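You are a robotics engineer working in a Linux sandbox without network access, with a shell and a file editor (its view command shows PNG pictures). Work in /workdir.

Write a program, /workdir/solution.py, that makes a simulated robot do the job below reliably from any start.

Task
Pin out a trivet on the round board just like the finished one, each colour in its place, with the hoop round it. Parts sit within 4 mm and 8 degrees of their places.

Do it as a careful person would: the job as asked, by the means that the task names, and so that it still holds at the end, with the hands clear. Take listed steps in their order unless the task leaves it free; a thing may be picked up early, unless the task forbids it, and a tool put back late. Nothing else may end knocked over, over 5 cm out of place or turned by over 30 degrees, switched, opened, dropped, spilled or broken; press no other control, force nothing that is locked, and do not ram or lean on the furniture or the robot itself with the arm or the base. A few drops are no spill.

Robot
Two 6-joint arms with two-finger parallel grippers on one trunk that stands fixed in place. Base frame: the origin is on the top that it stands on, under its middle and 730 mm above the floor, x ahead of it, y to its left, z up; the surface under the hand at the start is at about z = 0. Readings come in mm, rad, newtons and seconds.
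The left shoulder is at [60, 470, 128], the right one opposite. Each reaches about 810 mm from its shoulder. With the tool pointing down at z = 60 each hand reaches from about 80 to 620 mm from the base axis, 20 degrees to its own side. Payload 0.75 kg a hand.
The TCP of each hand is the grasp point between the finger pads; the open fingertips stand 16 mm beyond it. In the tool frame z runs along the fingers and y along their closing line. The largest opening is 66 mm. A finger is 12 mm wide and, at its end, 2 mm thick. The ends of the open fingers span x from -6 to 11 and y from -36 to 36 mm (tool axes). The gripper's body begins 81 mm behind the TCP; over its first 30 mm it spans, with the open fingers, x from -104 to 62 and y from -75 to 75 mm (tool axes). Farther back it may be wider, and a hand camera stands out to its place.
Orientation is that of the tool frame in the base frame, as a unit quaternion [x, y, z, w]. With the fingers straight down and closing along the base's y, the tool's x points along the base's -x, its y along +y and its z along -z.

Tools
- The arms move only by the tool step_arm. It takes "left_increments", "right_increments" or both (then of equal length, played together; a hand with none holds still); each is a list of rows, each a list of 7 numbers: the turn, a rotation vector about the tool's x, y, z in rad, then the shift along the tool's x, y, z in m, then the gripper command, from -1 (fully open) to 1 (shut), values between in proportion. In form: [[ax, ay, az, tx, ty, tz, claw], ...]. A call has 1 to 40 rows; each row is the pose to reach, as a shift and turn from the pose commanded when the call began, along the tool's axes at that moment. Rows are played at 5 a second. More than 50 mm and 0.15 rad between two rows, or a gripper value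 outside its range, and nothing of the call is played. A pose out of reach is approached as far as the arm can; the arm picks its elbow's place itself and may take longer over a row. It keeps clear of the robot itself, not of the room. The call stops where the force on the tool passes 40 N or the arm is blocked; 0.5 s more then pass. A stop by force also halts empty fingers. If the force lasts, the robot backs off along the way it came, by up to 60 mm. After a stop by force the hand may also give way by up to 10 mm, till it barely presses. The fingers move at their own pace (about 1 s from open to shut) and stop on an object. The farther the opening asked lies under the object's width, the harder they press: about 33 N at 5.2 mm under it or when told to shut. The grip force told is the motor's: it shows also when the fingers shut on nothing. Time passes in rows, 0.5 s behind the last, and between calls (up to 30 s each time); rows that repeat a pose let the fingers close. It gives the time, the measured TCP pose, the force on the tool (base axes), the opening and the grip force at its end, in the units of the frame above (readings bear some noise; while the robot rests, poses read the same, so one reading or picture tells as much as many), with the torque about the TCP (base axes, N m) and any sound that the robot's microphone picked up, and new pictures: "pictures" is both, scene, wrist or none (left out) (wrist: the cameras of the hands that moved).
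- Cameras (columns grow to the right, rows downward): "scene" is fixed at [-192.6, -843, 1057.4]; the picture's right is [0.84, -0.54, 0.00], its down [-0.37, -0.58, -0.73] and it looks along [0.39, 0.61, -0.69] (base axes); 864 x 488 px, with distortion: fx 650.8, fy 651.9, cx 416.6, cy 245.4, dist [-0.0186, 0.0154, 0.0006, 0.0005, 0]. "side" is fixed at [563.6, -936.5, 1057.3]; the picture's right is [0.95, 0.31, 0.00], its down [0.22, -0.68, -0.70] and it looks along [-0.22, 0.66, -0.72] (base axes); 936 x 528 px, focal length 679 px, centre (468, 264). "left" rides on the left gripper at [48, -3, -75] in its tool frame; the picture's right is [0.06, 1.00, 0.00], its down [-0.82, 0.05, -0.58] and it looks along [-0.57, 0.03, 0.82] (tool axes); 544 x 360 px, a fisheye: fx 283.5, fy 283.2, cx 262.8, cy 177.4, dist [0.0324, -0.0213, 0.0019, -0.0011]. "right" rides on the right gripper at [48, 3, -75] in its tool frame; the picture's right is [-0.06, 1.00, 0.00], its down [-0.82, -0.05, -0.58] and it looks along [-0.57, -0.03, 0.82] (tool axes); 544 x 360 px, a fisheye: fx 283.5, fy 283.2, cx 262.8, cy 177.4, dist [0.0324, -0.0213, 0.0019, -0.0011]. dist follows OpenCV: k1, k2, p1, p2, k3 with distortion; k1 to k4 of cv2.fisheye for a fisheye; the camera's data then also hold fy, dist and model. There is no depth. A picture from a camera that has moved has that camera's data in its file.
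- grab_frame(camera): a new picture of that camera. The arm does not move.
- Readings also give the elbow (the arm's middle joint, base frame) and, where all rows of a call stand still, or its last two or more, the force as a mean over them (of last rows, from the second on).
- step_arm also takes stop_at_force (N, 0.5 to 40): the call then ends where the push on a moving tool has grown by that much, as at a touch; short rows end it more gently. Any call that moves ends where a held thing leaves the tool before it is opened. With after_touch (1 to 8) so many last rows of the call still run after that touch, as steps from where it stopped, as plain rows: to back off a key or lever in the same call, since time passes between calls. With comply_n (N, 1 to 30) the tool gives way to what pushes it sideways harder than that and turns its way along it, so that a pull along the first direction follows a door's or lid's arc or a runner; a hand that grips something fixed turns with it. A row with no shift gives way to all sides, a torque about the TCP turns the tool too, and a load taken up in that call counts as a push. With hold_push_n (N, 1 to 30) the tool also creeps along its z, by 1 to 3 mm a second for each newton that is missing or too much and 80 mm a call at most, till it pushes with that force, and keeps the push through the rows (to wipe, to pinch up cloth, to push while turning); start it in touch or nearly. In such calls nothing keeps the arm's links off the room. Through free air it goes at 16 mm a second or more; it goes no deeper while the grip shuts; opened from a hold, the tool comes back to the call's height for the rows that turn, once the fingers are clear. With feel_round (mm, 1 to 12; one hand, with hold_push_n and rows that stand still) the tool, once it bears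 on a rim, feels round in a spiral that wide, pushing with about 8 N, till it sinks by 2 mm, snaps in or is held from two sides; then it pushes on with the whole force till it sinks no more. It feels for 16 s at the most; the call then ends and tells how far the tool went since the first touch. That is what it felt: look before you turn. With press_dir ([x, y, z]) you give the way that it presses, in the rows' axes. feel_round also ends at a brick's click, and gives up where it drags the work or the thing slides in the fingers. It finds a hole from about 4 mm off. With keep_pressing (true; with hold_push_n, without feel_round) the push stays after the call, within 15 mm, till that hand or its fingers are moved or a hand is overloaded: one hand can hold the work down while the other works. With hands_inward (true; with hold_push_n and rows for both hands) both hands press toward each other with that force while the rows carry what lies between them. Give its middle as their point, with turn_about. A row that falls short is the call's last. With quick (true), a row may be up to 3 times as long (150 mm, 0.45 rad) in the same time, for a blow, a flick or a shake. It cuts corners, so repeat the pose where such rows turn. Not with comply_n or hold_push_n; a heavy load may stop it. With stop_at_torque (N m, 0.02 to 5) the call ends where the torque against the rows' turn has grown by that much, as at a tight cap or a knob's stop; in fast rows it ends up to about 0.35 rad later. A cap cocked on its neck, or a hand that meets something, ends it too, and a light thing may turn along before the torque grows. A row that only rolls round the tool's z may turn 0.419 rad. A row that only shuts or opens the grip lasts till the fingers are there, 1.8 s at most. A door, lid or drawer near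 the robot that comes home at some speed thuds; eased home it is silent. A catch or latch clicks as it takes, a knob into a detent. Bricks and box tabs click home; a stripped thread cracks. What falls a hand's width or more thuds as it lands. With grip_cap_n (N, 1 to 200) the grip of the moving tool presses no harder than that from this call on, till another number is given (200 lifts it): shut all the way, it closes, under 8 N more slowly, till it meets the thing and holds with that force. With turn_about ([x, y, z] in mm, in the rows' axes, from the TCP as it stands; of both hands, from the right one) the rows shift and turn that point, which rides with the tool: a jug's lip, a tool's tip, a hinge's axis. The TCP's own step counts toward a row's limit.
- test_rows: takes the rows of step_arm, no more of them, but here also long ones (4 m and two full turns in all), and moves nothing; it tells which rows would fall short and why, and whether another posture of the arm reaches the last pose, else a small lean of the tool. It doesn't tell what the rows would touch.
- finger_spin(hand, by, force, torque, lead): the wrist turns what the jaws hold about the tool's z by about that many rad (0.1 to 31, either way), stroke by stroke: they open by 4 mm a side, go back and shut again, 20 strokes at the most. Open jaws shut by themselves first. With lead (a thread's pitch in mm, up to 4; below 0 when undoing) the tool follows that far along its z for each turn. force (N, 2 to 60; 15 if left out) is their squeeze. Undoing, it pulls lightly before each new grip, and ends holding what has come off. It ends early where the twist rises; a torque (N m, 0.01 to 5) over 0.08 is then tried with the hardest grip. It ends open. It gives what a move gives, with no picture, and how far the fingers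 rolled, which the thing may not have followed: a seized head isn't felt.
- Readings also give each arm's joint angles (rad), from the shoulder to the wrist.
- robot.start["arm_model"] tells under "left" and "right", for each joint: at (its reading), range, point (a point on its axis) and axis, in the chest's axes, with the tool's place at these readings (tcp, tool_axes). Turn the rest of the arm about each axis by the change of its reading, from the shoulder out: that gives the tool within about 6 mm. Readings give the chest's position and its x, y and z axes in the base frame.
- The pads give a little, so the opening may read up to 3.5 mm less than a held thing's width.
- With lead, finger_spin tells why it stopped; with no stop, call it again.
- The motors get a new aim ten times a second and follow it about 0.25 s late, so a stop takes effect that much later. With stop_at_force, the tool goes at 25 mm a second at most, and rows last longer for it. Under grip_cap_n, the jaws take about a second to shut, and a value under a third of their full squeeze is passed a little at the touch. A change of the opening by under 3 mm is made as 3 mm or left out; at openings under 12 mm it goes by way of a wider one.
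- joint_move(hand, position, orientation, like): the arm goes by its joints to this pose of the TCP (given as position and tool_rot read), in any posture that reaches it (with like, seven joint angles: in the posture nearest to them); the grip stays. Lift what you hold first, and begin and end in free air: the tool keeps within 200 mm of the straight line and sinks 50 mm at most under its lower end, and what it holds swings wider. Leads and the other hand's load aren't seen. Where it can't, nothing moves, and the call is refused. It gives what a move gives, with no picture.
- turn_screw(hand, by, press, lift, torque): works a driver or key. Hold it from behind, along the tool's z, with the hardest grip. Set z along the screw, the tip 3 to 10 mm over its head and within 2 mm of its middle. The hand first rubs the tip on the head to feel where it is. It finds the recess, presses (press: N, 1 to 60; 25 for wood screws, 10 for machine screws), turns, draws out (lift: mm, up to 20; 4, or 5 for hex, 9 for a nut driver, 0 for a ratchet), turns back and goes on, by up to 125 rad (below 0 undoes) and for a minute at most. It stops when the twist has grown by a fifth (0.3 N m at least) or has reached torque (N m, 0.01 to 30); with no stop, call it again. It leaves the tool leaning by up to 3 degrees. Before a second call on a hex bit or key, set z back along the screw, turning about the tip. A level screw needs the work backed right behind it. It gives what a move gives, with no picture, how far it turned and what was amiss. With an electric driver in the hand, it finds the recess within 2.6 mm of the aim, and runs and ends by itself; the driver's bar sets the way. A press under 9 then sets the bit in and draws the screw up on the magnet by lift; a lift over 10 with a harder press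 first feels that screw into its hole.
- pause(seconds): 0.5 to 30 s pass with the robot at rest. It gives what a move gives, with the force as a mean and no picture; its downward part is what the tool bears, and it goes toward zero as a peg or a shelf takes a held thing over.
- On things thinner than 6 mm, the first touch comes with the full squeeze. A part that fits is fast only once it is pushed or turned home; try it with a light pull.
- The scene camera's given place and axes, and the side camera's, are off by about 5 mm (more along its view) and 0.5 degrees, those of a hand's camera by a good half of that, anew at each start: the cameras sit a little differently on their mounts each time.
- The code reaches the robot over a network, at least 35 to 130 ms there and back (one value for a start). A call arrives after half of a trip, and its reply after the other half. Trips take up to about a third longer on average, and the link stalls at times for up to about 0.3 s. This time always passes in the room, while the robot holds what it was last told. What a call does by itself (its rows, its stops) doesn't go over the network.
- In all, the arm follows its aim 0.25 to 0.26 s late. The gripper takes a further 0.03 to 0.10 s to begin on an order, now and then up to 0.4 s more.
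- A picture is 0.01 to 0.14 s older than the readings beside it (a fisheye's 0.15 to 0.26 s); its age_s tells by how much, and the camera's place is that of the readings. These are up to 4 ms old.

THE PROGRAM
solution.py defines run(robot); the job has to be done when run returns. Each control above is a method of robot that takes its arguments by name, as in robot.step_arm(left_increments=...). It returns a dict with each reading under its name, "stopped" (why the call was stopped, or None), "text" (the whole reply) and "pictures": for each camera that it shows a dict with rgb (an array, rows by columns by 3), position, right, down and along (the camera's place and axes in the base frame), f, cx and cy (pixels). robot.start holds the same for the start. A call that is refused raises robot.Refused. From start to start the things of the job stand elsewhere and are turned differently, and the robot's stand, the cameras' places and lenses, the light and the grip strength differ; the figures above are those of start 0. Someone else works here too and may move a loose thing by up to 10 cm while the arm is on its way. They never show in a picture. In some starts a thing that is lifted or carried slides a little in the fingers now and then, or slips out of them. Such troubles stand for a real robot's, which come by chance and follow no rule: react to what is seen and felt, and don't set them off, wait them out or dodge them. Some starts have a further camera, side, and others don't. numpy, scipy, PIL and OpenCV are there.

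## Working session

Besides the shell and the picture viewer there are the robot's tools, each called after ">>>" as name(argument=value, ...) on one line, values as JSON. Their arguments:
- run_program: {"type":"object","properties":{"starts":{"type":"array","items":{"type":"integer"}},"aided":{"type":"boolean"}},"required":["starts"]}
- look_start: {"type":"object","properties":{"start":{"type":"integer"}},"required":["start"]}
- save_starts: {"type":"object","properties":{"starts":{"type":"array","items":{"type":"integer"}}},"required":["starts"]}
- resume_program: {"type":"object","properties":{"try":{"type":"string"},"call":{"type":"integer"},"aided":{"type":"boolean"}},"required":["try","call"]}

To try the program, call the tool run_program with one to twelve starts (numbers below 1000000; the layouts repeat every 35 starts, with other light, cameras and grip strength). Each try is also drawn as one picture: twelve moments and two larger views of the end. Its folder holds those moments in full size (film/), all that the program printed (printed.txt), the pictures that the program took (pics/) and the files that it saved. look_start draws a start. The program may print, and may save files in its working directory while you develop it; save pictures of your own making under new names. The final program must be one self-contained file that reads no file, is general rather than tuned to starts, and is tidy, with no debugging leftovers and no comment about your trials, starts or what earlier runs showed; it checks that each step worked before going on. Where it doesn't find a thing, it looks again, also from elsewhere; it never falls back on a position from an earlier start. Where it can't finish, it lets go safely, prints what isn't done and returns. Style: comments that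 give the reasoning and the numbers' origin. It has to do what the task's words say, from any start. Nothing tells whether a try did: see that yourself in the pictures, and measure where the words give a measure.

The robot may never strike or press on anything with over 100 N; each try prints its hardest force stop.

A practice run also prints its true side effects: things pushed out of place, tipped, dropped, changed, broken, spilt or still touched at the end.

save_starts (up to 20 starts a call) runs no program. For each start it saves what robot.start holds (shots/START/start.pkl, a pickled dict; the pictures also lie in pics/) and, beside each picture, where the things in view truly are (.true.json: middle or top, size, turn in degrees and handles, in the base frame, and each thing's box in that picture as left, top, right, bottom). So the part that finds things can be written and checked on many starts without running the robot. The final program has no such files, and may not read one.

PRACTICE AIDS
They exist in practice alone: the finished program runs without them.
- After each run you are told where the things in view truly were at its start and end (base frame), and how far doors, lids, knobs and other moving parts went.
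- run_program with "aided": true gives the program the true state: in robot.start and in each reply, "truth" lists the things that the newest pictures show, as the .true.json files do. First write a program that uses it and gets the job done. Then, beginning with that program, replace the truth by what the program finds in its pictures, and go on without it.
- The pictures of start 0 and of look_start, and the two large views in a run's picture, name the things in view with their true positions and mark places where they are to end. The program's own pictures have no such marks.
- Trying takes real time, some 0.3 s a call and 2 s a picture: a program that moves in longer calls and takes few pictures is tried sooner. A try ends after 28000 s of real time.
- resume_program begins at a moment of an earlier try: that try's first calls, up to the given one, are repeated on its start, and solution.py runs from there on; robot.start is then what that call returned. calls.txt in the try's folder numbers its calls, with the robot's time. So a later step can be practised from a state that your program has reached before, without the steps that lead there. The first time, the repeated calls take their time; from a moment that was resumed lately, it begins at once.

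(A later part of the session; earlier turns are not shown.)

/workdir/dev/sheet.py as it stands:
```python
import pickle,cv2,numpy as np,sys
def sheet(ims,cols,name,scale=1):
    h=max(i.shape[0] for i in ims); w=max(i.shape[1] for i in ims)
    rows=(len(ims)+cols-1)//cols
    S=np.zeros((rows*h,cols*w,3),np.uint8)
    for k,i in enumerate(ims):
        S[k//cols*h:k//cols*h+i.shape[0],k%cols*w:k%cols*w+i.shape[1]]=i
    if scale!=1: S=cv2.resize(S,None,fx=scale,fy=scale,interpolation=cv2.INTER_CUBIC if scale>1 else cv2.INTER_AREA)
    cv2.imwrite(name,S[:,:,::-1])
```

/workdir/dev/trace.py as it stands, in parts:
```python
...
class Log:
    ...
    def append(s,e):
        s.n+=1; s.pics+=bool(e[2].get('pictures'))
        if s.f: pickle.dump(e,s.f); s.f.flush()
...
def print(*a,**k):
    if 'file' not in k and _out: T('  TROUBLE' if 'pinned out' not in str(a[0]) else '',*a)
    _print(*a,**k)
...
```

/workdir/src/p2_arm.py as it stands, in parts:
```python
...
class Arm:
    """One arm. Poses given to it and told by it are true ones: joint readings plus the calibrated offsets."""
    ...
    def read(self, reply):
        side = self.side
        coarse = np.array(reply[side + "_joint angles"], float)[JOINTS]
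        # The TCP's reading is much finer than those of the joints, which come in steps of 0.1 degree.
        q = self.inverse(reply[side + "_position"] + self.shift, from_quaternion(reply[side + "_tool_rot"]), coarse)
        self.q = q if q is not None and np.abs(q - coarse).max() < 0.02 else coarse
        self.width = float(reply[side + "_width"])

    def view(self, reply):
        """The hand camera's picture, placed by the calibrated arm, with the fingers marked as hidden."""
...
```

```bash
cd /workdir && cat src/p7_job.py
```

```text
# ---------------------------------------------------------------- the job

class Grip:
    """How a kind of part is held.

    depths: tool z of its middle, the firmest first; the others keep the fingertips off what it lies on.
    opening: to come down round it, 5 mm or more a side. widths: what the gripper reads on it.
    tilts: least, best and greatest lean of the hand (degrees) at which the camera sees it well enough to place it.
    release: how high over its seat it is let go, so that the fingertips stay over the rosettes.
    """

    def __init__(self, depths, opening, widths, tilts, release):
        self.depths, self.opening, self.widths, self.tilts, self.release = depths, opening, widths, tilts, release


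GRIPS = {ROSETTE: Grip((11.5, 13, 14.3), 66, (51, 58), (-6, 8, 31), 10.5),
         BEAD: Grip((11, 13, 14.5), 30, (12, 19.5), (-26, -3, 26), 8),
         HOOP: Grip((14, 16, 18), 22, (1, 9), (-16, 0, 26), 3)}
PAD = 3.0           # tool x of the middle of the fingertips
HOVER = 22.0        # the last look at a part is taken from this far over it
MAX_LEAN = 46 * DEG
# A part finds its pin from 2 mm off; after a miss it is tried that much ahead, behind and to the sides.
RETRIES = [(0, 0), (0, 0), (1.8, 0), (-1.8, 0), (0, 1.8), (0, -1.8)]


def holds(arm):
    """Whether the fingers still stand as far apart as their load is wide."""
    return bool(arm.load) and GRIPS[arm.load.kind].widths[0] < arm.width < GRIPS[arm.load.kind].widths[1]


def lean_for(load):
    """The hand's tilt and roll at which its load stands upright."""
    x, y, z = load.axis * np.sign(load.axis[2] + 1e-9)
    return np.arctan2(x, z), np.clip(-np.arctan2(y, z), -0.15, 0.15)


def release_height(load):
    """A load that sits deep in the fingers is let go higher, by 3 mm at most, as they reach farther down beside it."""
    grip = GRIPS[load.kind]
    return grip.release + np.clip(grip.depths[0] - load.centre[2], 0, 3)


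def cheapest(options, extra):
    """Of options (cost, ...), the one for which cost + extra(...)[0] is least: (that sum, the rest of what extra gave)."""
    best = None
    for cost, *option in sorted(options, key=lambda option: option[0]):
        if best and cost >= best[0]:
            break
        more = extra(*option)
        if more and (not best or cost + more[0] < best[0]):
            best = (cost + more[0], *more[1:])
    return best


class Job(Bench):
    def __init__(self, robot):
        super().__init__(robot)
        self.seats, self.failed_grasps = [], []

    # Planning.

    def work_posture(self, arm, p, R, load, fingers, heights):
        """(cost, posture) for gripping or letting go in this pose; None if it is out of reach or in the way of things."""
        turn = wrap(bearing(np.cross(R[:, 1], UP)) - bearing(p - arm.shoulder))
        P = p + fingers @ R.T
        cost = next((cost for margin, cost in ((6, 0), (4, 1), (2, 4)) if heights.gap(P, margin) > 1), None)
        q = None if cost is None else arm.posture(p, R)
        raised = None if q is None else arm.posture(p + max(self.rise(p, R, load), HOVER) * UP, R)
        if raised is None:
            return None
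        tight = {28: 0, 16: 0.2, 8: 1, 4: 4}.get(min(self.room(arm, q), self.room(arm, raised)))
        return None if tight is None else (cost + tight + (turn / (110 * DEG)) ** 2, q)

    def plan_release(self, arm, load, centre, heights, tilt, roll):
        """(cost, posture) that holds the load with its middle at centre and the hand at this lean."""
        width = 2 * load.kind.radius if load.kind is not HOOP else 5
        fingers = finger_points(width, width + 10)

        def extra(yaw):
            R = pointing(bearing(centre - arm.shoulder) + yaw * DEG, tilt, roll)
            return self.work_posture(arm, centre - R @ load.centre, R, load, fingers, heights)

        return cheapest([(abs(yaw) / 1000, yaw) for yaw in range(-160, 161, 10)], extra)

    def plan_seating(self, arm, load, seat, heights):
        grip = GRIPS[seat.kind]
        if not grip.tilts[0] - 5 <= lean_for(load)[0] / DEG <= grip.tilts[2] + 5:
            return None
        return self.plan_release(arm, load, seat.centre + release_height(load) * UP, heights, *lean_for(load))

    def plan_grasp(self, part, seat):
        """The arm, its posture and the load's pose in the hand; if it can be, so that the part can go straight to its seat."""
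        grip, heights, seating = GRIPS[part.kind], self.obstacles(part), {}
        low, best, high = grip.tilts
        fingers = finger_points(2 * part.kind.radius if part.kind is not HOOP else 5, grip.opening)
        # The fingers close across the part's axis. Failing that, a bead can be taken any way to get it into the open.
        axes = [(0, part.axis), (0, -part.axis)] + ([(8, UP)] if part.kind is BEAD and part.tilt() > 20 * DEG else [])
        options = []
        for (cost, axis), yaw, tilt in itertools.product(axes, range(0, 360, 12), range(-90, 91, 6)):
            if axis[2] < -0.7:
                continue
            R = turn_between(UP, axis) @ pointing(bearing(axis) + yaw * DEG, tilt * DEG)
            lean = np.arccos(np.clip(-R[2, 2], -1, 1))
            if abs(R[2, 1]) < 0.2 and lean < MAX_LEAN:
                cost += min(((tilt - best) / 14) ** 2, 4 + abs(tilt - best) / 20) + (lean / (35 * DEG)) ** 2
                cost += 5 * sum(norm(rotvec(R.T @ other)) < 25 * DEG for other in self.failed_grasps)
                for arm, (k, depth), side in itertools.product(self.arms, enumerate(grip.depths),
                                                               (-HOOP_WALL, HOOP_WALL) if part.kind is HOOP else (0,)):
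                    options.append((cost + k + 0.2 * arm.parked, arm, R, np.array([PAD, side, depth])))

        def extra(arm, R, centre):
            load = Part(part.kind, part.colour, centre, R.T @ part.axis)
            grasp = self.work_posture(arm, part.centre - R @ centre, R, load, fingers, heights)
            if not grasp:
                return None
            tilt = round(lean_for(load)[0] / DEG)
            key = (arm, tilt, centre[1])
            if key not in seating:
                seating[key] = low <= tilt <= high and abs(load.axis[1]) < 0.1 and self.plan_seating(arm, load, seat, heights)
            # Setting it down on the way to take it anew costs as much as a tight squeeze and a poor view together.
            return grasp[0] + (seating[key][0] if seating[key] else 9), arm, grasp[1], load, bool(seating[key])

        plan = cheapest(options, extra)
        if not plan:
            raise Trouble(f"no hand can get at the {part}")
        return plan[1:]

    # Handling.

    def pick(self, part, arm, q, load):
        grip, pad = GRIPS[part.kind], load.centre * [1, 0, 1]
        R = arm.forward(q)[1]
        self.failed_grasps.append(R)
        arm.opening = grip.opening
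        view = self.travel(arm, arm.shifted(q, pad, HOVER * UP))
        # Away from the board the arm is off by a few mm, differently in each posture, but little in height.
        seen = part.fit(view, doubt([3, 3, 0.5], [0.01, 0.01, 0]), (16, 7, 3, 2))
        if seen.match < 0.45:
            raise Trouble(f"the {part} is no longer where it was")
        goal = seen.centre + R @ (pad - load.centre)
        arm.settle(pad, goal + HOVER * UP, 1.5, 5, 2)
        arm.nudge(pad, goal + 2 * UP)
        arm.settle(pad, goal, 1.2, 0.8, 5)
        if norm(arm.place_of(pad) - goal) > 3:
            raise Trouble(f"the fingers did not get down round the {part}")
        load = seen.within(*arm.pose())
        view = arm.grip(0, look=True)
        # The closing fingers centre the part between them and set its axis across them.
        load.centre[1] = np.sign(load.centre[1]) * HOOP_WALL if part.kind is HOOP else 0
        load.axis = unit(load.axis * [1, abs(load.axis[1]) > 0.25, 1])
        load.covariance = doubt(0, 0)
        arm.load, load.swell = load, None
        self.check_load(arm, view, [1.5, 1, 1], [0.02, 0.06, 0.02])
        arm.nudge(pad, goal + 14 * UP)
        self.failed_grasps.pop()

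    def check_load(self, arm, view, shift=(2.5, 0.3, 2.5), turn=(0.01, 0.1, 0.01)):
        """Refits the load's pose in the hand; it may have slid, turned about the fingers' closing line, or gone."""
        load = arm.load
        if not holds(arm):
            raise Trouble(f"the {load} is not in the fingers")
        view = view.copy(False)
        view.p, view.R = arm.mount
        slack = doubt(shift, turn, load.centre * [0, 1, 0])

        def merit(fit):
            """A clear bore speaks for a bead's tilt; else the pose that asks for less movement is the likelier."""
            return fit.match + min(fit.bore, 0.35) - 0.25 * fit.angle_to(load) - 0.02 * norm(fit.centre - load.centre)

        # A wide search can catch on other edges, so it has to do clearly better than one that stays close to an earlier fit.
        best = load.fit(view, doubt(0.3, 0.003), (3, 2), load.swell)
        top = merit(best) + (-0.15 if load.swell is None else 0.15)
        for angle in (0, 18, -18, 36, -36, 54, -54, 75, -75):
            start = Part(load.kind, load.colour, load.centre, rot([0, angle * DEG, 0]) @ load.axis, load.covariance)
            fit = start.fit(view, slack, (14, 6, 3, 2), load.swell)
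            if merit(fit) > top:
                best, top = fit, merit(fit)
            if top > (1 if load.kind is BEAD else max(0.45, 0.75 * load.match)):
                break
        if best.match < 0.35:
            raise Trouble(f"the {load} does not show in the fingers")
        # Distance is judged poorly by size: where nothing has moved across the picture, the first fit holds.
        moved = norm(np.cross(best.centre - load.centre, unit(load.centre - view.p)))
        if load.swell is None or moved > 0.5 or best.angle_to(load) > min(4 * DEG, 1.5 / load.kind.radius):
            arm.load = best

    def board_shift(self, arm, view, point):
        """How far from its place in the model this view shows a point over the board."""
        placed = self.by_board(view, [arm.load.placed(*view.tool)])
        return view.p + view.R @ placed.R.T @ (point - placed.p) - point

    @staticmethod
    def underside(load):
        """The middle of the load's lower face, in tool axes."""
        return load.centre + load.axis * np.sign(load.axis[2]) * load.kind.half

    def lower(self, arm, goal):
        """Brings the load's underside to the goal. A nudge would tip the hand, too much so for the wide hoop."""
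        point = self.underside(arm.load)
        if arm.load.kind is HOOP:
            p, R = arm.pose()
            arm.go(p + goal - arm.place_of(point), R)
        else:
            arm.nudge(point, goal)

    def insert(self, arm, seat):
        """Threads the load onto its pin, or lays it round the rest; tells whether it is there, ready to be let go."""
        foot = seat.centre - seat.kind.half * UP
        tip = foot + PIN_HEIGHT * UP
        for ahead, aside in RETRIES:
            plan = self.plan_seating(arm, arm.load, seat, self.obstacles())
            if not plan:
                return False
            p, R = arm.forward(plan[1])
            forward, way = unit(np.cross(R[:, 1], UP)), (PIN_HEIGHT + 14 - release_height(arm.load)) * UP
            # A bead waits a little beyond its pin, so that the camera sees the pin itself.
            hover = (arm.posture(p + way, R) if seat.kind is HOOP else
                     arm.shifted(plan[1], self.underside(arm.load), way + 12 * forward * (seat.kind is BEAD)))
            planned, leeway = arm.load, (2 if seat.kind is HOOP else 5) * DEG
            view = self.travel(arm, plan[1] if hover is None else hover)
            self.check_load(arm, view)
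            if arm.load.angle_to(planned) > leeway:
                continue
            shift = self.board_shift(arm, view, tip)
            offset = ahead * forward + aside * np.cross(UP, forward)
            self.lower(arm, tip + shift + offset + 6 * UP)
            view = arm.look()
            self.check_load(arm, view)
            if arm.load.angle_to(planned) > 1.5 * leeway:
                continue
            shift = (shift + self.board_shift(arm, view, tip)) / 2 + offset
            # The last bit of the way onto the pin is left to the shoulder, so that no other joint can jump.
            point = self.underside(arm.load)
            arc = arm.levers(arm.joints(), point)[1][1]
            arc = UP if seat.kind is HOOP else arc / arc[2]
            arm.settle(point, tip + shift + 3.5 * arc, 0.6, 1.8, 8)
            self.lower(arm, arm.place_of(point) - (arm.place_of(point) - tip - shift + 4 * UP)[2] * arc)
            goal = foot + shift + release_height(arm.load) * UP
            self.lower(arm, goal)
            arm.settle(self.underside(arm.load), goal, 2, 1.5, 2)
            self.check_load(arm, arm.look())
            # What has missed its pin holds the soft arm up, is pushed aside, or tips in the fingers.
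            off, tilt = arm.place_of(self.underside(arm.load)) - goal, arm.load.placed(*arm.pose()).tilt()
            if norm(level(off)) < 4 and off[2] < 5 and tilt < (4 if seat.kind is HOOP else 25) * DEG:
                return True
            self.lower(arm, tip + shift + 12 * UP)
        return False

    def set_down(self, arm, seat):
        """Lowers the load onto a bare spot of the table that both this arm and the one nearest to its seat reach well."""
        load, heights = arm.load, self.obstacles()
        bare = ((heights.top < 0) & (self.wood == 0)).astype(np.uint8)
        space = cv2.distanceTransform(bare, cv2.DIST_L2, 5) * Heights.CELL
        spots = block((20, -460, 0), (580, 460, 0), 20)
        spots = spots[space[heights.cells(spots)] > load.kind.radius + 16]
        helper = min(self.arms, key=lambda other: norm(other.shoulder - seat.centre)) if load.kind is not HOOP else arm
        cost = sum(np.maximum(np.abs(norm(level(spots - other.shoulder)) - 380) - 110, 0) for other in (arm, helper))
        cost += 0.2 * norm(spots - seat.centre) + 2 * np.maximum(170 - norm(spots), 0) - np.minimum(space[heights.cells(spots)], 45)
        # The fingertips stay over the table, which turns a tipped part upright as it is lowered.
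        tilt, roll = lean_for(load)
        tilt = np.clip(tilt, -32 * DEG, 44 * DEG)
        height = max(load.kind.half + 1.5, 2.5 - ((TIPS - load.centre) @ pointing(0, tilt, roll)[2]).min())
        for spot in spots[np.argsort(cost)][:120]:
            plan = self.plan_release(arm, load, spot + height * UP, heights, tilt, roll)
            if plan:
                self.check_load(arm, self.travel(arm, arm.shifted(plan[1], load.centre, HOVER * UP)))
                arm.nudge(arm.load.centre, spot + (height + 2) * UP)
                arm.settle(arm.load.centre, spot + height * UP, 3, 1, 3)
                return
        raise Trouble(f"there is no room to set the {load} down")

    def let_go(self, arm):
        """Opens a little, rises clear, and notes where the part has to be looked for."""
        part, point = arm.load.placed(*arm.pose()), arm.load.centre * [1, 0, 1]
        part.centre[2] = part.kind.half + BOARD_HEIGHT * self.on_board(part)
        arm.load = None
        self.loose.append(part)
        arm.grip(max(arm.width + 9, 15))
        arm.nudge(point, arm.place_of(point) + 24 * UP)
        return part

    # Checking.

    @staticmethod
    def sits(part, seat):
        """Within the 4 mm and 8 degrees that are asked; only a pin lets a part lie that close to its seat."""
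        # A bead's pin hides the bore that tells its tilt, and leaves it none; the hoop has 3 mm of play round the rest.
        tilt, play = {BEAD: (90, 2.8), ROSETTE: (5, 2.8), HOOP: (3, 3.8)}[part.kind]
        off = part.centre - seat.centre
        return norm(level(off)) < play and abs(off[2]) < play and part.tilt() <= tilt * DEG

    def shows(self, view, seat):
        """Whether this view, placed by the board, shows the right part lying in the seat."""
        part = seat.fit(view, doubt([1, 1, 1.5], 0.07), (5, 3, 2))
        sound = part.match > seat.kind.sure - 0.28 and part.seen > 0.6
        return sound and self.sits(part, seat) and part.colour_seen(view) == seat.colour

    def review(self):
        """Looks over the whole board; what no view shows in its seat is dealt with again."""
        doubtful = list(self.seated)
        for view in itertools.islice(self.views_of(self.board.centre, 250), 3):
            view = self.by_board(view)
            doubtful = [seat for seat in doubtful if not self.shows(view, seat)]
            if not doubtful:
                break
        for seat in doubtful:
            self.seated.remove(seat)
            self.loose.append(Part(seat.kind, seat.colour, seat.centre))

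    # The whole job.

    def search(self, near):
        """Spots to look at: this one, then all the table outward from it, and all that again from other sides."""
        for turn, offset in ((0, 0), (60, 60), (-60, -60)):
            self.ruled_out = []
            spots = block((20, -400, 0), (530, 380, 0), 200) + [offset, offset, 0]
            yield from ((spot, turn) for spot in [near, *sorted(spots, key=lambda spot: norm(spot - near))])

    def locate(self, seat):
        """A loose part of the kind and colour for this seat."""
        spots = None
        for _ in range(90):
            hints = [part for part in self.loose if part.alike(seat)]
            if hints:
                hint = min(hints, key=lambda part: norm(part.centre - seat.centre))
                part = self.inspect(hint)
                if part:
                    return part
                # It has rolled off or been moved, most likely not far.
                self.survey(hint.centre)
                spots = spots or self.search(hint.centre)
            else:
                spots = spots or self.search(seat.centre)
                spot = next(spots, None)
                if spot is None:
                    break
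                self.survey(*spot)
        return None

    def lay_aside(self, arm, seat):
        """Gets a load that is still held down to a bare spot or, failing that, to just over what lies under it."""
        if self.rise(*arm.pose(), arm.load) < 20:
            try:
                return self.set_down(arm, seat)
            except Trouble as trouble:
                print(f"While setting the {arm.load} down: {trouble}.")
        p, R = arm.pose()
        fall = self.obstacles(arm.load.placed(p, R)).gap(p + self.shape(arm.load) @ R.T, 4)
        if fall > 8 and holds(arm):
            arm.go(p - (fall - 4) * UP, R)

    def recover(self, seat):
        """Empties the hands: what is still held is set down, and what has gone is looked for under the hand."""
        for arm in self.arms:
            try:
                if holds(arm):
                    self.lay_aside(arm, seat)
            except Trouble as trouble:
                print(f"While lowering the {arm.load}: {trouble}.")
            if arm.load:
                self.let_go(arm)

    def fill(self, seat):
        """Finds the part for this seat and puts it there, as often as it takes."""
        self.failed_grasps = []
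        for _ in range(10):
            try:
                self.recover(seat)
                part = self.locate(seat)
                if part is None:
                    print(f"No {seat} was found.")
                    return
                if self.sits(part, seat):
                    self.seated.append(seat)
                    return
                self.loose.append(part)
                arm, q, load, direct = self.plan_grasp(part, seat)
                self.pick(part, arm, q, load)
                self.loose.remove(part)
                inserted = direct and self.insert(arm, seat)
                if not inserted:
                    self.set_down(arm, seat)
                part = self.let_go(arm)
                for view in itertools.islice(self.views_of(seat.centre, 250 if seat.kind is HOOP else 175), 2 * inserted):
                    if self.shows(self.by_board(view), seat):
                        self.loose.remove(part)
                        self.seated.append(seat)
                        return
            except Trouble as trouble:
                print(f"Trying again for the {seat}: {trouble}.")
        self.recover(seat)

    def work(self):
        for arm in self.arms:
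            self.park(arm)
        self.find_board_and_stand()
        for arm in self.arms:
            self.calibrate(arm)
        colours = self.read_sample()
        self.seats = [Part(kind, colour, pin + kind.half * UP) for kind, colour, pin in zip(KINDS, colours, self.board.world(PINS))]
        self.seats.append(Part(HOOP, "striped", self.board.centre + HOOP.half * UP))
        for row, y in enumerate((-400, -220, -40, 150, 340)):
            for x in (70, 270, 470)[::1 if row % 2 else -1]:
                self.survey(np.array([x, y, 0.0]))
        # The low rosettes go first and the hoop last, so that nothing stands in the fingers' way.
        for _ in range(3):
            for seat in self.seats:
                if seat not in self.seated:
                    self.fill(seat)
            self.review()
            if len(self.seated) == len(self.seats):
                break


def run(robot):
    job = Job(robot)
    try:
        job.work()
    except Trouble as trouble:
        print(f"Stopping: {trouble}.")
    for arm in job.arms:
        try:
            if arm.load:
                job.let_go(arm)
            job.park(arm)
        except Trouble as trouble:
            print(f"While clearing away, {trouble}.")
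    missing = [str(seat) for seat in job.seats if seat not in job.seated]
    if not job.seats:
        print("Not done: no part has been placed.")
    else:
        print("Not done: " + ", ".join(missing) + "." if missing else "The trivet is pinned out, with the hoop round it.")
```

```bash
cd /workdir && cat dev/trace.py dev/sub.py dev/rl.py dev/mkcol.py dev/col.py dev/m8.py; ls runs | tail -40; ls cache | head -50
```

```text
# ======== development tracer (not part of the final program) ========
import pickle,time,traceback
np.set_printoptions(precision=1,suppress=True,linewidth=200)
class Log:
    def __init__(s): s.n=s.pics=0; s.f=open('log.pkl','wb') if 'TRACE' not in globals() else None
    def __len__(s): return s.n
    def append(s,e):
        s.n+=1; s.pics+=bool(e[2].get('pictures'))
        if s.f: pickle.dump(e,s.f); s.f.flush()
class Tap:
    def __init__(s,robot): s._r=robot; s.start=robot.start; s.Refused=robot.Refused; s.log=Log(); s.log.append(('start',{},robot.start)); s.truth=robot.start.get('truth'); s.t=0
    def __getattr__(s,n):
        f=getattr(s._r,n)
        def call(**kw):
            if len(s.log)>MAXCALLS: raise SystemError('dev abort')
            try: r=f(**kw)
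            except s.Refused as e: s.log.append((n,kw,{'refused':str(e)})); raise
            s.log.append((n,kw,r)); s.t=r.get('time_s',s.t)
            if r.get('pictures'): s.truth=r.get('truth')
            if r.get('stopped') or any('reach' in k for k in r): T('   STOP',r.get('stopped'),[(k,r[k]) for k in r if 'reach' in k])
            return r
        return call
_tap=None; _out=None; MAXCALLS=900
def T(*a): print(f'{len(_tap.log)-1:4d} {_tap.t:6.0f}',*a,file=_out,flush=True)
def _true(part,c=None):
    c=part.centre if c is None else c
    xs=[x for x in (_tap.truth or []) if part.kind.name in x['name'] and norm(np.array(x['centre'])-c)<45]
    if not xs: return ''
    x=min(xs,key=lambda x:norm(np.array(x['centre'])-c)); return f"[true {x['name'].split()[0]} {x['centre']} t{x['tilt']}]"
def _d(p): return f'{p} {p.centre} t{p.tilt()/DEG:.0f} m{p.match:.2f} {_true(p)}' if p else 'None'
def _wrap(cls,name,after,before=None):
    f=cls.__dict__[name]; static=isinstance(f,staticmethod); f=f.__func__ if static else f
    def g(*a,**k):
        pre=before(*a,**k) if before else None
        r=f(*a,**k); after(r,pre,*a,**k); return r
    setattr(cls,name,staticmethod(g) if static else g)
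_wrap(Bench,'find_board_and_stand',lambda r,_,s:T('board',s.board.centre,'stand',s.stand.middle,f'{s.stand.yaw/DEG:.0f}'))
_wrap(Bench,'calibrate',lambda r,_,s,a:T('cal',a.side,len(a.sights),s.board.centre,f'{s.board.yaw/DEG:.1f}',a.offsets/DEG,a.shift,f'chi {np.sqrt(np.mean([x.misfit(a,s.board)**2 for x in a.sights])):.2f}'))
_wrap(Bench,'read_sample',lambda r,_,s:T('sample',''.join(c[0] for c in r),s.stand.middle,f'{s.stand.yaw/DEG:.0f}'))
_wrap(Bench,'notice',lambda r,_,s,v:T('   notice',' '.join(f'{p.colour[0]}{p.kind.name[0].upper()}{p.centre.round().astype(int).tolist()}{p.match:.2f}'.replace(' ','')+('' if _tap.truth is None or p.colour in _true(p) else '?FALSE') for p in r)))
_wrap(Bench,'inspect',lambda r,_,s,h:T('  inspect',h.centre,'->',_d(r)))
_wrap(Job,'fill',lambda r,_,s,seat:T('DONE' if seat in s.seated else 'FAILED',seat,_true(seat)),lambda s,seat:T('FILL',seat,seat.centre))
_wrap(Job,'plan_grasp',lambda r,_,s,p,seat:T('  grasp',r[0].side,'hold',r[2].centre,f'tilt {lean_for(r[2])[0]/DEG:.0f} turn {wrap(bearing(np.cross(r[0].forward(r[1])[1][:,1],UP))-bearing(p.centre-r[0].shoulder))/DEG:.0f}','direct' if r[3] else 'INDIRECT'))
_wrap(Job,'check_load',lambda r,old,s,a,v,*k:T('   load',a.load.centre,np.array(lean_for(a.load))/DEG,f'm{a.load.match:.2f} sw{a.load.swell:.1f} w{a.width:.1f}','same' if old is a.load else 'new','at',a.load.placed(*a.pose()).centre,f't{a.load.placed(*a.pose()).tilt()/DEG:.0f}',_true(a.load,a.load.placed(*a.pose()).centre)),lambda s,a,*k:a.load)
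_wrap(Job,'board_shift',lambda r,_,s,a,v,p:T('   shift',r))
_wrap(Arm,'settle',lambda r,n,a,p,g,*k:T('   settle',r,len(_tap.log)-n,a.place_of(p)-g),lambda *a:len(_tap.log))
_wrap(Bench,'travel',lambda r,_,s,a,g:T('   ARRIVE OFF',a.pose()[0]-a.forward(g)[0]) if norm(a.pose()[0]-a.forward(g)[0])>4 else None)
_wrap(Job,'insert',lambda r,_,s,a,seat:T('  insert',r))
_wrap(Job,'set_down',lambda r,_,s,a,seat:T('  SETDOWN',a.place_of(a.load.centre)))
_print=print
def print(*a,**k):
    if 'file' not in k and _out: T('  TROUBLE' if 'pinned out' not in str(a[0]) else '',*a)
    _print(*a,**k)
def _shows(r,_,s,v,seat):
    p=seat.fit(v,doubt([1,1,1.5],.07),(5,3,2)); T('   shows' if r else '   NOSHOW',seat,p.centre-seat.centre,f't{p.tilt()/DEG:.0f} m{p.match:.2f} s{p.seen:.2f}',p.colour_seen(v),_true(p))
_wrap(Job,'shows',_shows)
_run=run
def run(robot):
    global _tap,_out
    _tap=Tap(robot); _out=open(TRACE if 'TRACE' in globals() else 'trace.txt','w'); t=time.time(); c=time.process_time()
    try: _run(_tap)
    except Exception: T(traceback.format_exc()); raise
    finally:
        T(f'END real {time.time()-t:.0f}s cpu {time.process_time()-c:.0f}s pictures',_tap.log.pics)
def sub(f,a,b,n=1):
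    f='/workdir/'+f; s=open(f).read(); assert s.count(a)==n,(f,a,s.count(a)); open(f,'w').write(s.replace(a,b))
exec(open('/workdir/dev/lib.py').read())
from replay import Fake,Done
def load_run(run,upto='cal'):
    """re-derives the calibration from a run's first calls (any code version), returns job and log"""
    f=Fake(f'/workdir/runs/{run}/log.pkl'); log=f.log
    j=Job(f); A={a.side:a for a in j.arms}
    for i,(n,kw,r) in enumerate(log):
        P=r.get('pictures') or {}
        if n=='grab_frame' and 'scene' in P:
            v=View(P['scene']); j.board=Board(board_candidates(v)[0][1]); j.map_room(find_stand(v,30))
        elif n=='step_arm' and P:
            arm=A[list(P)[0]]; arm.read(r); view=arm.view(r); board=Board(j.board.centre,j.board.yaw)
            if abs(norm(view.p-board.centre))>330 or norm(np.cross(view.R@arm.mount[1].T@SIGHT,board.centre-view.p))>100:
                if len(A['right'].sights)>=3: break
                continue
            if not arm.sights: board.centre=min((p for _,p in board_candidates(view)),key=lambda p:norm(p-board.centre))
            view,_=board.locate_camera(view,(25,15),(15,3*DEG)); board.yaw+=board.turn_seen(view)
            view,spots=board.locate_camera(view,(10,5,3,3),(15,5*DEG))
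            if spots>=6: arm.sights.append(Sight(view,board)); calibrate(j.arms,j.board)
        if i>19: break
    for a in j.arms:
        if a.sights: a.gains=(WOOD/np.median([s.colour for s in a.sights],0)).astype(np.float32)
    j.log=log; j.A=A
    return j
def view_at(j,i):
    r=j.log[i][2]; side=list(r['pictures'])[0]; arm=j.A[side]
    k=i
    while side+'_position' not in j.log[k][2]: k-=1
    arm.read(j.log[k][2]); v=arm.view(r); v.side=side; v.truth=r.get('truth'); v.i=i
    return v
def draw(im,v,part,col=(255,0,255),k=1,off=(0,0)):
    for u in (v.project(part.outline(v)[0])-off)*k: cv2.circle(im,(int(u[0]+k/2),int(u[1]+k/2)),1,col,-1)
def save(name,ims,cols=3):
    h=max(i.shape[0] for i in ims); w=max(i.shape[1] for i in ims); rows=(len(ims)+cols-1)//cols
    S=np.zeros((rows*h,cols*w,3),np.uint8)
    for n,i in enumerate(ims): S[n//cols*h:n//cols*h+i.shape[0],n%cols*w:n%cols*w+i.shape[1]]=np.clip(i,0,255)
    cv2.imwrite(name,S[...,::-1])
exec(open('dev/rl.py').read())
for run in sys.argv[1:]:
    if os.path.exists(f'cache/{run}.col'): continue
    j=load_run(run); off=level(j.board.centre-[min((230,280,330),key=lambda x:abs(x-j.board.centre[0])),40,0]); out=[]
    for i,(n,kw,r) in enumerate(j.log[:450]):
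        P=r.get('pictures') or {}
        if i<21 or not ('left' in P or 'right' in P) or n=='start': continue
        v=view_at(j,i)
        if j.A[v.side].width<60: continue
        e=np.percentile(v.rgb[::4,::4].mean(2),85); im=v.visible(.4)
        for t in v.truth:
            k=ROSETTE if 'rosette' in t['name'] else BEAD if 'bead' in t['name'] else None
            if not k or t['tilt']>10: continue
            c=np.array(t['centre'])+off; w=c-v.p
            if norm(w)>430 or unit(w)[2]>-.6 or not np.isfinite(sample(im,v.project(c[None]))).all(): continue
            p=Part(k,None,c,UP,doubt([3,3,1],.01)).fit(v,doubt(0,0),(10,3))
            if p.seen<.6 or p.match<.4: continue
            facing=unit(v.p-p.centre)
            Q=p.centre+np.stack([ring(r,0,24) for r in (4.5,6,7.5)],1)@turn_between(UP,facing).T if k is BEAD else p.points(np.stack([ring(r,3,48) for r in (14,17,20,23)],1))
            out.append(dict(run=run,i=i,kind=k.name,colour=t['name'].split()[0],raw=sample(im,v.project(Q)),e=e,dist=norm(w),match=p.match,seen=p.seen,pic=crop(v,p.centre,int(2.6*k.radius*283/norm(w)),1)))
    pickle.dump(out,open(f'cache/{run}.col','wb')); print(run,len(out),flush=True)
exec(open('dev/lib.py').read())
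D=[d for f in sorted(glob.glob('cache/*.col')) for d in pickle.load(open(f,'rb'))]
def feats(d):
    rgb=(d['raw'].reshape(-1,3)+3)/d['e']; rgb=rgb[np.isfinite(rgb[:,0])]
    if len(rgb)<20: return np.full(5,np.nan)
    dark,light,bright=np.log(np.percentile(rgb.mean(1),[20,50,80])); red,_,blue=np.log(np.median(rgb/rgb[:,1:2],0))
    return np.array([red,blue,light,bright-dark,bright])
for d in D: d['f']=feats(d)
def classify(d):
    k=dict(rosette=ROSETTE,bead=BEAD)[d['kind']]; rgb=(d['raw']+3)/d['e']
    whole,*sectors=(colour_name(k,s.reshape(-1,3)) for s in [rgb,*np.split(rgb,6)])
    change=np.abs(np.diff(np.log(rgb.sum(2)),axis=0))
    if k is BEAD and whole=='cream' and (change>.2).sum()>.22*np.isfinite(change).sum(): return None
    shown=np.isfinite(rgb[...,0]).reshape(6,-1).mean(1)>1/3
    return whole if sectors.count(whole)>(.45 if k is BEAD else .7)*shown.sum() else None
def report():
    C=collections.Counter((d['kind'],d['colour'],str(classify(d))) for d in D)
    for k in sorted(C): print(k,C[k])
if __name__=='__main__':
    report()
    cols=dict(red=(255,0,0),black=(0,0,0),cream=(230,170,0),striped=(0,0,255),green=(0,160,0)); rng=[(-.9,1.2),(-.7,.3),(-2,.6),(0,2)]; ims=[]
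    for kind,a,b in [('rosette',0,2),('rosette',0,1),('rosette',1,3),('rosette',1,2),('rosette',2,3),('bead',0,1)]:
        im=np.full((480,520,3),255,np.uint8); X=lambda v:int((v-rng[a][0])/(rng[a][1]-rng[a][0])*520); Y=lambda v:int(480-(v-rng[b][0])/(rng[b][1]-rng[b][0])*480)
        for t in np.arange(-2,2.1,.2):
            cv2.line(im,(X(t),0),(X(t),480),(220,220,220)); cv2.line(im,(0,Y(t)),(520,Y(t)),(220,220,220)); cv2.putText(im,f'{t:.1f}',(X(t)-10,475),0,.35,(0,0,0)); cv2.putText(im,f'{t:.1f}',(0,Y(t)+3),0,.35,(0,0,0))
        for d in D:
            if d['kind']==kind and np.isfinite(d['f'][0]): cv2.circle(im,(X(d['f'][a]),Y(d['f'][b])),1,cols[d['colour']],-1)
        n=['red','blue','light','spread']; cv2.putText(im,f'{kind} x {n[a]} y {n[b]}',(40,16),0,.5,(0,0,0)); ims.append(im)
    cv2.imwrite('t.png',np.vstack([np.hstack(ims[:3]),np.hstack(ims[3:])])[...,::-1])
# notice over all free-hand views of runs: misses and false finds; inspect of tilted bead
exec(open('dev/rl.py').read())
for run in sys.argv[1:]:
    j=load_run(run); j.map_room(Stand(j.stand.middle,j.stand.yaw,8)); false=[]; found=collections.Counter(); n=0; weak=[]
    for i in range(24,42):
        r=j.log[i][2]
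        if not r.get('pictures'): continue
        v=view_at(j,i); j.loose=[]; n+=1
        for p in j.notice(v):
            t=[x for x in v.truth if p.kind.name in x['name'] and p.colour in x['name'] and norm(np.array(x['centre'])-p.centre)<30]
            if t: found[(t[0]['name'],*map(int,t[0]['centre'][:2]))]+=1; weak+=[f'{p} {p.match:.2f}']*int(p.kind is BEAD and p.match<.8)
            else: false.append(f'{i} {p} {p.centre.round()} {p.match:.2f}')
    print(run,n,'distinct',len(found),list(found.values()),'false',false,'weak',weak)
j=load_run('012_start23'); V=[view_at(j,i) for i in (272,273)]; p=Part(BEAD,'cream',[186.9,-367.6,13.6]).study(V); print(p.axis,p.match)
005_start7
006_start0
007_start0
008_start109
008_start17
008_start20
008_start7
009_start20
010_start0
010_start20
011_start0
011_start7
012_start0
012_start17
012_start23
012_start4
013_start114
013_start150
013_start187
013_start223
013_start265
013_start301
013_start340
013_start379
013_start41
013_start415
013_start453
013_start78
014_start526
014_start527
014_start528
014_start530
014_start532
014_start536
014_start539
014_start540
014_start541
014_start543
014_start544
014_start547
012_start0.col
012_start0.hold
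012_start17.col
012_start17.hold
012_start23.col
012_start23.hold
012_start4.col
012_start4.hold
013_start114.col
013_start114.hold
013_start150.col
013_start150.hold
013_start187.col
013_start187.hold
013_start223.col
013_start223.hold
013_start265.col
013_start265.hold
013_start301.col
013_start301.hold
013_start340.col
013_start340.hold
013_start379.col
013_start379.hold
013_start41.col
013_start41.hold
013_start415.col
013_start415.hold
013_start453.col
013_start453.hold
013_start78.col
013_start78.hold
014_start526.col
014_start527.col
014_start528.col
014_start530.col
014_start532.col
014_start536.col
014_start539.col
014_start540.col
014_start541.col
014_start543.col
014_start544.col
014_start547.col
wb.pkl
```

```bash
cd /workdir && cp -r src bak/src_c7 && cat dev/lib.py dev/replay.py; ls dev; python - <<'E'
import pickle
d=pickle.load(open('/workdir/cache/wb.pkl','rb')); print(type(d), len(d)); print(d[:2] if isinstance(d,list) else list(d.items())[:2])
E
```

```text
from scipy.optimize import least_squares
import sys,pickle,time,glob,json,os; sys.path.insert(0,'/workdir/dev')
from sheet import sheet
for f in sorted(glob.glob('/workdir/src/p[1-9]*.py')): exec(compile(open(f).read(),f,'exec'))
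np.set_printoptions(precision=2,suppress=True,linewidth=200)
def mkview(d):
    v=object.__new__(View); v.__dict__.update(d); v.rgb=v.rgb.astype(np.float32); return v
def crop(v,P,size=200,k=2,im=None):
    im=v.rgb if im is None else im
    u=v.project(P); M=np.array([[k,0,size*k/2-k*u[0]],[0,k,size*k/2-k*u[1]]])
    return np.clip(cv2.warpAffine(im,M,(size*k,size*k),flags=cv2.INTER_CUBIC),0,255).astype(np.uint8)
import pickle,numpy as np
class Done(BaseException): pass
def read_log(path):
    f=open(path,'rb'); e=pickle.load(f)
    if len(e)==2: return e[0]
    log=[e]
    while True:
        try: log.append(pickle.load(f))
        except (EOFError,pickle.UnpicklingError): return log
class Fake:
    class Refused(Exception): pass
    def __init__(s,path,check=True):
        s.log=read_log(path); s.start=s.log[0][2]; s.i=0; s.check=check; s.off=None
    def __getattr__(s,n):
        def call(**kw):
            s.i+=1
            if s.i>=len(s.log): raise Done('end of log')
            m,k0,r=s.log[s.i]
            if m!=n or set(k0)!=set(kw): raise Done(f'diverged at {s.i}: {n} {list(kw)} vs {m} {list(k0)}')
            for k in kw:
                if 'incr' in k and s.off is None and (len(kw[k])!=len(k0[k]) or np.abs(np.array(kw[k])-k0[k]).max()>1e-3): s.off=s.i; print('rows differ from call',s.i)
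            if 'refused' in r: raise s.Refused(r['refused'])
            return r
        return call
D.pkl
F.pkl
J.pkl
O.pkl
V.pkl
a.png
an1.py
an10.py
an2.py
an3.py
an4.py
an5.py
an6.py
an7.py
an8.py
an9.py
b.png
board.py
build.py
c.png
c1.py
c2.py
c3.py
c4.py
cal.pkl
cam.py
col.py
d.png
exp1.py
exp2.py
exp3.py
exp4.py
exp5.py
explib.py
explib2.py
f1.py
f2.py
f3.py
f4.py
f5.py
f6.py
g1.py
g2.py
h2.py
h3.py
holdtest.py
j1.py
j2.py
k1.py
k10.py
k11.py
k12.py
k2.py
k3.py
k4.py
k5.py
k6.py
k6.sh
k7.py
k8.py
k9.py
kin.py
lib.py
logwrap.py
m1.py
m10.py
m11.py
m12.py
m13.py
m14.py
m15.py
m16.py
m2.py
m3.py
m4.py
m5.py
m6.py
m7.py
m8.py
m9.py
mk.sh
mkcol.py
mkhold.py
plan_test.py
recal.py
replay.py
rl.py
sheet.py
sub.py
t1.py
t2.py
t3.py
t4.py
trace.py
x_parts.py
<class 'list'> 56
[('012_start0', 'left', array([ 3.2394117e-01, -5.5335283e-01,  2.0672868e+02, -7.1566246e-02,
       -9.1757849e-03,  1.2060216e+02,  1.4335722e-01, -1.7674550e-01,
        3.4852577e+01], dtype=float32), array([ 0.19288727, -0.2226218 ])), ('012_start0', 'right', array([ 2.7764875e-01, -5.2148509e-01,  2.1069901e+02, -9.8091476e-02,
        2.8111476e-02,  1.2109731e+02,  7.2917685e-02, -1.1908509e-01,
        3.9146992e+01], dtype=float32), array([ 0.13883353, -0.16705263]))]
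```

```bash
cd /workdir && cat dev/m15.py dev/m16.py; cat > dev/n1.py <<'E'
exec(open('dev/lib.py').read())
from replay import read_log
import pickle
class R:
    class Refused(Exception): pass
for f in sorted(glob.glob('runs/01[234]_*/log.pkl')):
    fh=open(f,'rb'); e=pickle.load(fh); r=R(); r.start=e[2]; row=[]
    for side in ('left','right'):
        a=Arm(r,side); v=a.view(r.start)
        m=cv2.erode(v.hidden,np.ones((15,15),np.uint8))>0
        px=v.rgb[m]; k=px.sum(1)<250; c=px[k].mean(0)
        row.append(f'{side[0]} n{m.sum()} {k.mean():.2f} {c.round(0)} {np.log(c/c[1])[[0,2]]}')
    print(f.split('/')[1],*row)
E
python dev/n1.py
```

```text
exec(open('dev/col.py').read().split("if __name__")[0])
exec("from replay"+open('dev/rl.py').read().split("from replay")[1])
rows=[]
for run in sorted({d['run'] for d in D}):
    j=load_run(run); W={'left':[],'right':[]}
    for i in range(6,21):
        r=j.log[i][2]; P=r.get('pictures') or {}
        if not('left' in P or 'right' in P): continue
        v=view_at(j,i); g=j.A[v.side].gains; im=v.visible()/g
        f=lambda P:(lambda rgb:np.r_[np.log(np.nanmedian(rgb/(rgb[:,1:2]+1e-3),0))[[0,2]],np.nanmedian(rgb[:,0])])(sample(im,v.project(P)))
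        raw=cv2.GaussianBlur(v.rgb/g,(0,0),1); fi=raw[cv2.erode(v.hidden,np.ones((15,15),np.uint8))>0]; fi=fi[fi.sum(1)<250]
        W[v.side].append(np.r_[f(j.board.centre+np.vstack([ring(r,0,30) for r in (20,40,66,88)])),f(j.board.centre+np.vstack([ring(r,-18,60) for r in (125,140)])),np.log(np.median((fi+1)/(fi[:,1:2]+1),0))[[0,2]],np.median(fi[:,1])])
    side={i:list(j.log[i][2]['pictures'])[0] for i in {d['i'] for d in D if d['run']==run}}
    for s in W:
        lg=np.log(j.A[s].gains); lg=(lg-lg[1])[[0,2]]
        B=[d['f'][:2]-lg for d in D if d['run']==run and d['colour']=='black' and side[d['i']]==s]
        if len(B)>2: rows.append((run,s,np.nanmedian(W[s],0),np.nanmedian(B,0)))
pickle.dump(rows,open('cache/wb.pkl','wb'))
X=np.array([r[2] for r in rows]); Y=np.array([r[3] for r in rows])
print('raw black sd',Y.std(0),'range',Y.min(0),Y.max(0))
for n,k in (('wood',0),('table',3),('finger',6)):
    e=Y-X[:,k:k+2]; print(n,X[:,k:k+2].mean(0).round(3),'sd',e.std(0).round(3),'max',np.abs(e-e.mean(0)).max(0).round(3))
for r in rows:
    if '543' in r[0] or r[2][2]>245: print(r)
exec(open('dev/col.py').read().split("if __name__")[0])
exec("from replay"+open('dev/rl.py').read().split("from replay")[1])
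def fing(v,g):
    raw=cv2.GaussianBlur(v.rgb/g,(0,0),1); fi=raw[cv2.erode(v.hidden,np.ones((15,15),np.uint8))>0]; fi=fi[fi.sum(1)<250]
    m=fi.mean(0); return np.r_[np.log(np.median((fi+1)/(fi[:,1:2]+1),0))[[0,2]],np.log(m/m[1])[[0,2]]]
out=[]
for run in sorted({d['run'] for d in D}):
    j=load_run(run); S={}; C={'left':[],'right':[]}
    for s,a in j.A.items(): a.read(j.log[0][2]); S[s]=fing(a.view(j.log[0][2]),a.gains)
    for i in range(6,21):
        P=j.log[i][2].get('pictures') or {}
        if 'left' in P or 'right' in P: v=view_at(j,i); C[v.side].append(fing(v,j.A[v.side].gains))
    cache={}
    for d in D:
        if d['run']==run and d['kind']=='rosette' and d['colour'] in('black','cream'):
            if d['i'] not in cache: v=view_at(j,d['i']); cache[d['i']]=(v.side,fing(v,j.A[v.side].gains))
            s,f=cache[d['i']]; lg=np.log(j.A[s].gains); lg=(lg-lg[1])[[0,2]]
            out.append(np.r_[d['colour']=='black',d['f'][:2],d['f'][:2]-lg,f,S[s],np.median(C[s],0)])
O=np.array(out); O=O[np.isfinite(O).all(1)]
for b in (1,0):
    A=O[O[:,0]==b]; print('black' if b else 'cream')
    for n,e in [('now',A[:,1:3]),('raw',A[:,3:5]),('view',A[:,3:5]-A[:,5:7]),('view mean',A[:,3:5]-A[:,7:9]),('start',A[:,3:5]-A[:,9:11]),('start mean',A[:,3:5]-A[:,11:13]),('cal',A[:,3:5]-A[:,13:15]),('cal mean',A[:,3:5]-A[:,15:17])]:
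        print(f'{n:11}',(100*e.mean(0)).round(1),'sd',(100*e.std(0)).round(1),'range',(100*np.percentile(e-e.mean(0),[.5,99.5],axis=0)).T.round(0).ravel())Traceback (most recent call last):
  File "/workdir/dev/n1.py", line 7, in <module>
    fh=open(f,'rb'); e=pickle.load(fh); r=R(); r.start=e[2]; row=[]
                                                       ~^^^
IndexError: tuple index out of range
```

```bash
cd /workdir && sed -i 's/r.start=e\[2\]/r.start=(e[0][0] if len(e)==2 else e)[2]/' dev/n1.py && python dev/n1.py
```

```text
012_start0 l n59204 0.81 [45. 40. 34.] [ 0.13 -0.17] r n61332 0.82 [43. 41. 37.] [ 0.06 -0.11]
012_start17 l n59760 0.81 [50. 49. 47.] [ 0.02 -0.04] r n62087 0.84 [57. 57. 57.] [-0.    0.01]
012_start23 l n61149 0.83 [57. 52. 46.] [ 0.09 -0.11] r n60907 0.81 [36. 34. 31.] [ 0.05 -0.1 ]
012_start4 l n59722 0.66 [51. 53. 52.] [-0.02 -0.02] r n62155 0.85 [51. 50. 46.] [ 0.03 -0.07]
013_start114 l n61178 0.76 [54. 50. 46.] [ 0.07 -0.09] r n61969 0.84 [48. 46. 43.] [ 0.04 -0.08]
013_start150 l n58595 0.79 [48. 48. 48.] [-0.01 -0.01] r n61551 0.84 [42. 41. 42.] [0.01 0.01]
013_start187 l n60139 0.80 [47. 43. 39.] [ 0.07 -0.1 ] r n61889 0.83 [45. 44. 40.] [ 0.03 -0.09]
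013_start223 l n60712 0.77 [60. 53. 46.] [ 0.12 -0.14] r n60680 0.84 [48. 45. 41.] [ 0.06 -0.11]
013_start265 l n60248 0.82 [43. 43. 42.] [ 0.01 -0.02] r n60975 0.79 [51. 52. 52.] [-0.02 -0.02]
013_start301 l n60711 0.85 [51. 53. 53.] [-0.04 -0.01] r n61253 0.88 [44. 44. 42.] [ 0.01 -0.03]
013_start340 l n59862 0.83 [42. 41. 38.] [ 0.04 -0.06] r n61864 0.78 [57. 58. 57.] [-0.01 -0.02]
013_start379 l n60358 0.87 [40. 37. 35.] [ 0.06 -0.06] r n61012 0.81 [53. 54. 52.] [-0.01 -0.04]
013_start41 l n60127 0.51 [54. 53. 53.] [0.03 0.01] r n61753 0.80 [55. 52. 52.] [ 0.06 -0.01]
013_start415 l n60231 0.74 [53. 55. 55.] [-0.04  0.01] r n61994 0.82 [44. 44. 44.] [ 0. -0.]
013_start453 l n60628 0.84 [51. 49. 47.] [ 0.05 -0.04] r n60963 0.81 [51. 51. 50.] [ 0.01 -0.01]
013_start78 l n60041 0.83 [57. 56. 54.] [ 0.03 -0.04] r n60926 0.81 [52. 52. 49.] [-0.   -0.06]
014_start526 l n60502 0.81 [51. 50. 48.] [ 0.03 -0.04] r n60231 0.79 [55. 54. 52.] [ 0.02 -0.05]
014_start527 l n59199 0.83 [37. 35. 31.] [ 0.07 -0.11] r n60854 0.87 [42. 43. 39.] [-0.02 -0.08]
014_start528 l n60023 0.75 [46. 45. 43.] [ 0.02 -0.04] r n61096 0.81 [48. 46. 45.] [ 0.03 -0.04]
014_start530 l n60759 0.86 [49. 47. 45.] [ 0.03 -0.05] r n61385 0.83 [41. 40. 38.] [ 0.03 -0.05]
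014_start532 l n59221 0.83 [44. 44. 44.] [0.   0.01] r n61675 0.81 [54. 53. 52.] [ 0.01 -0.01]
014_start536 l n61059 0.78 [50. 44. 38.] [ 0.13 -0.17] r n61011 0.81 [50. 47. 44.] [ 0.06 -0.06]
014_start539 l n59711 0.82 [56. 51. 46.] [ 0.09 -0.11] r n61900 0.78 [58. 57. 52.] [ 0.03 -0.09]
014_start540 l n58546 0.79 [53. 54. 55.] [-0.02  0.01] r n61490 0.87 [44. 43. 41.] [ 0.03 -0.03]
014_start541 l n59277 0.85 [52. 50. 52.] [0.03 0.03] r n61084 0.85 [46. 45. 45.] [0.03 0.  ]
014_start543 l n60416 0.84 [45. 41. 39.] [ 0.09 -0.06] r n60704 0.90 [43. 42. 41.] [ 0.03 -0.01]
014_start544 l n59001 0.80 [52. 51. 51.] [0.03 0.02] r n60833 0.82 [52. 52. 54.] [-0.    0.04]
014_start547 l n59312 0.57 [58. 55. 51.] [ 0.06 -0.06] r n61499 0.83 [53. 50. 46.] [ 0.06 -0.09]
```

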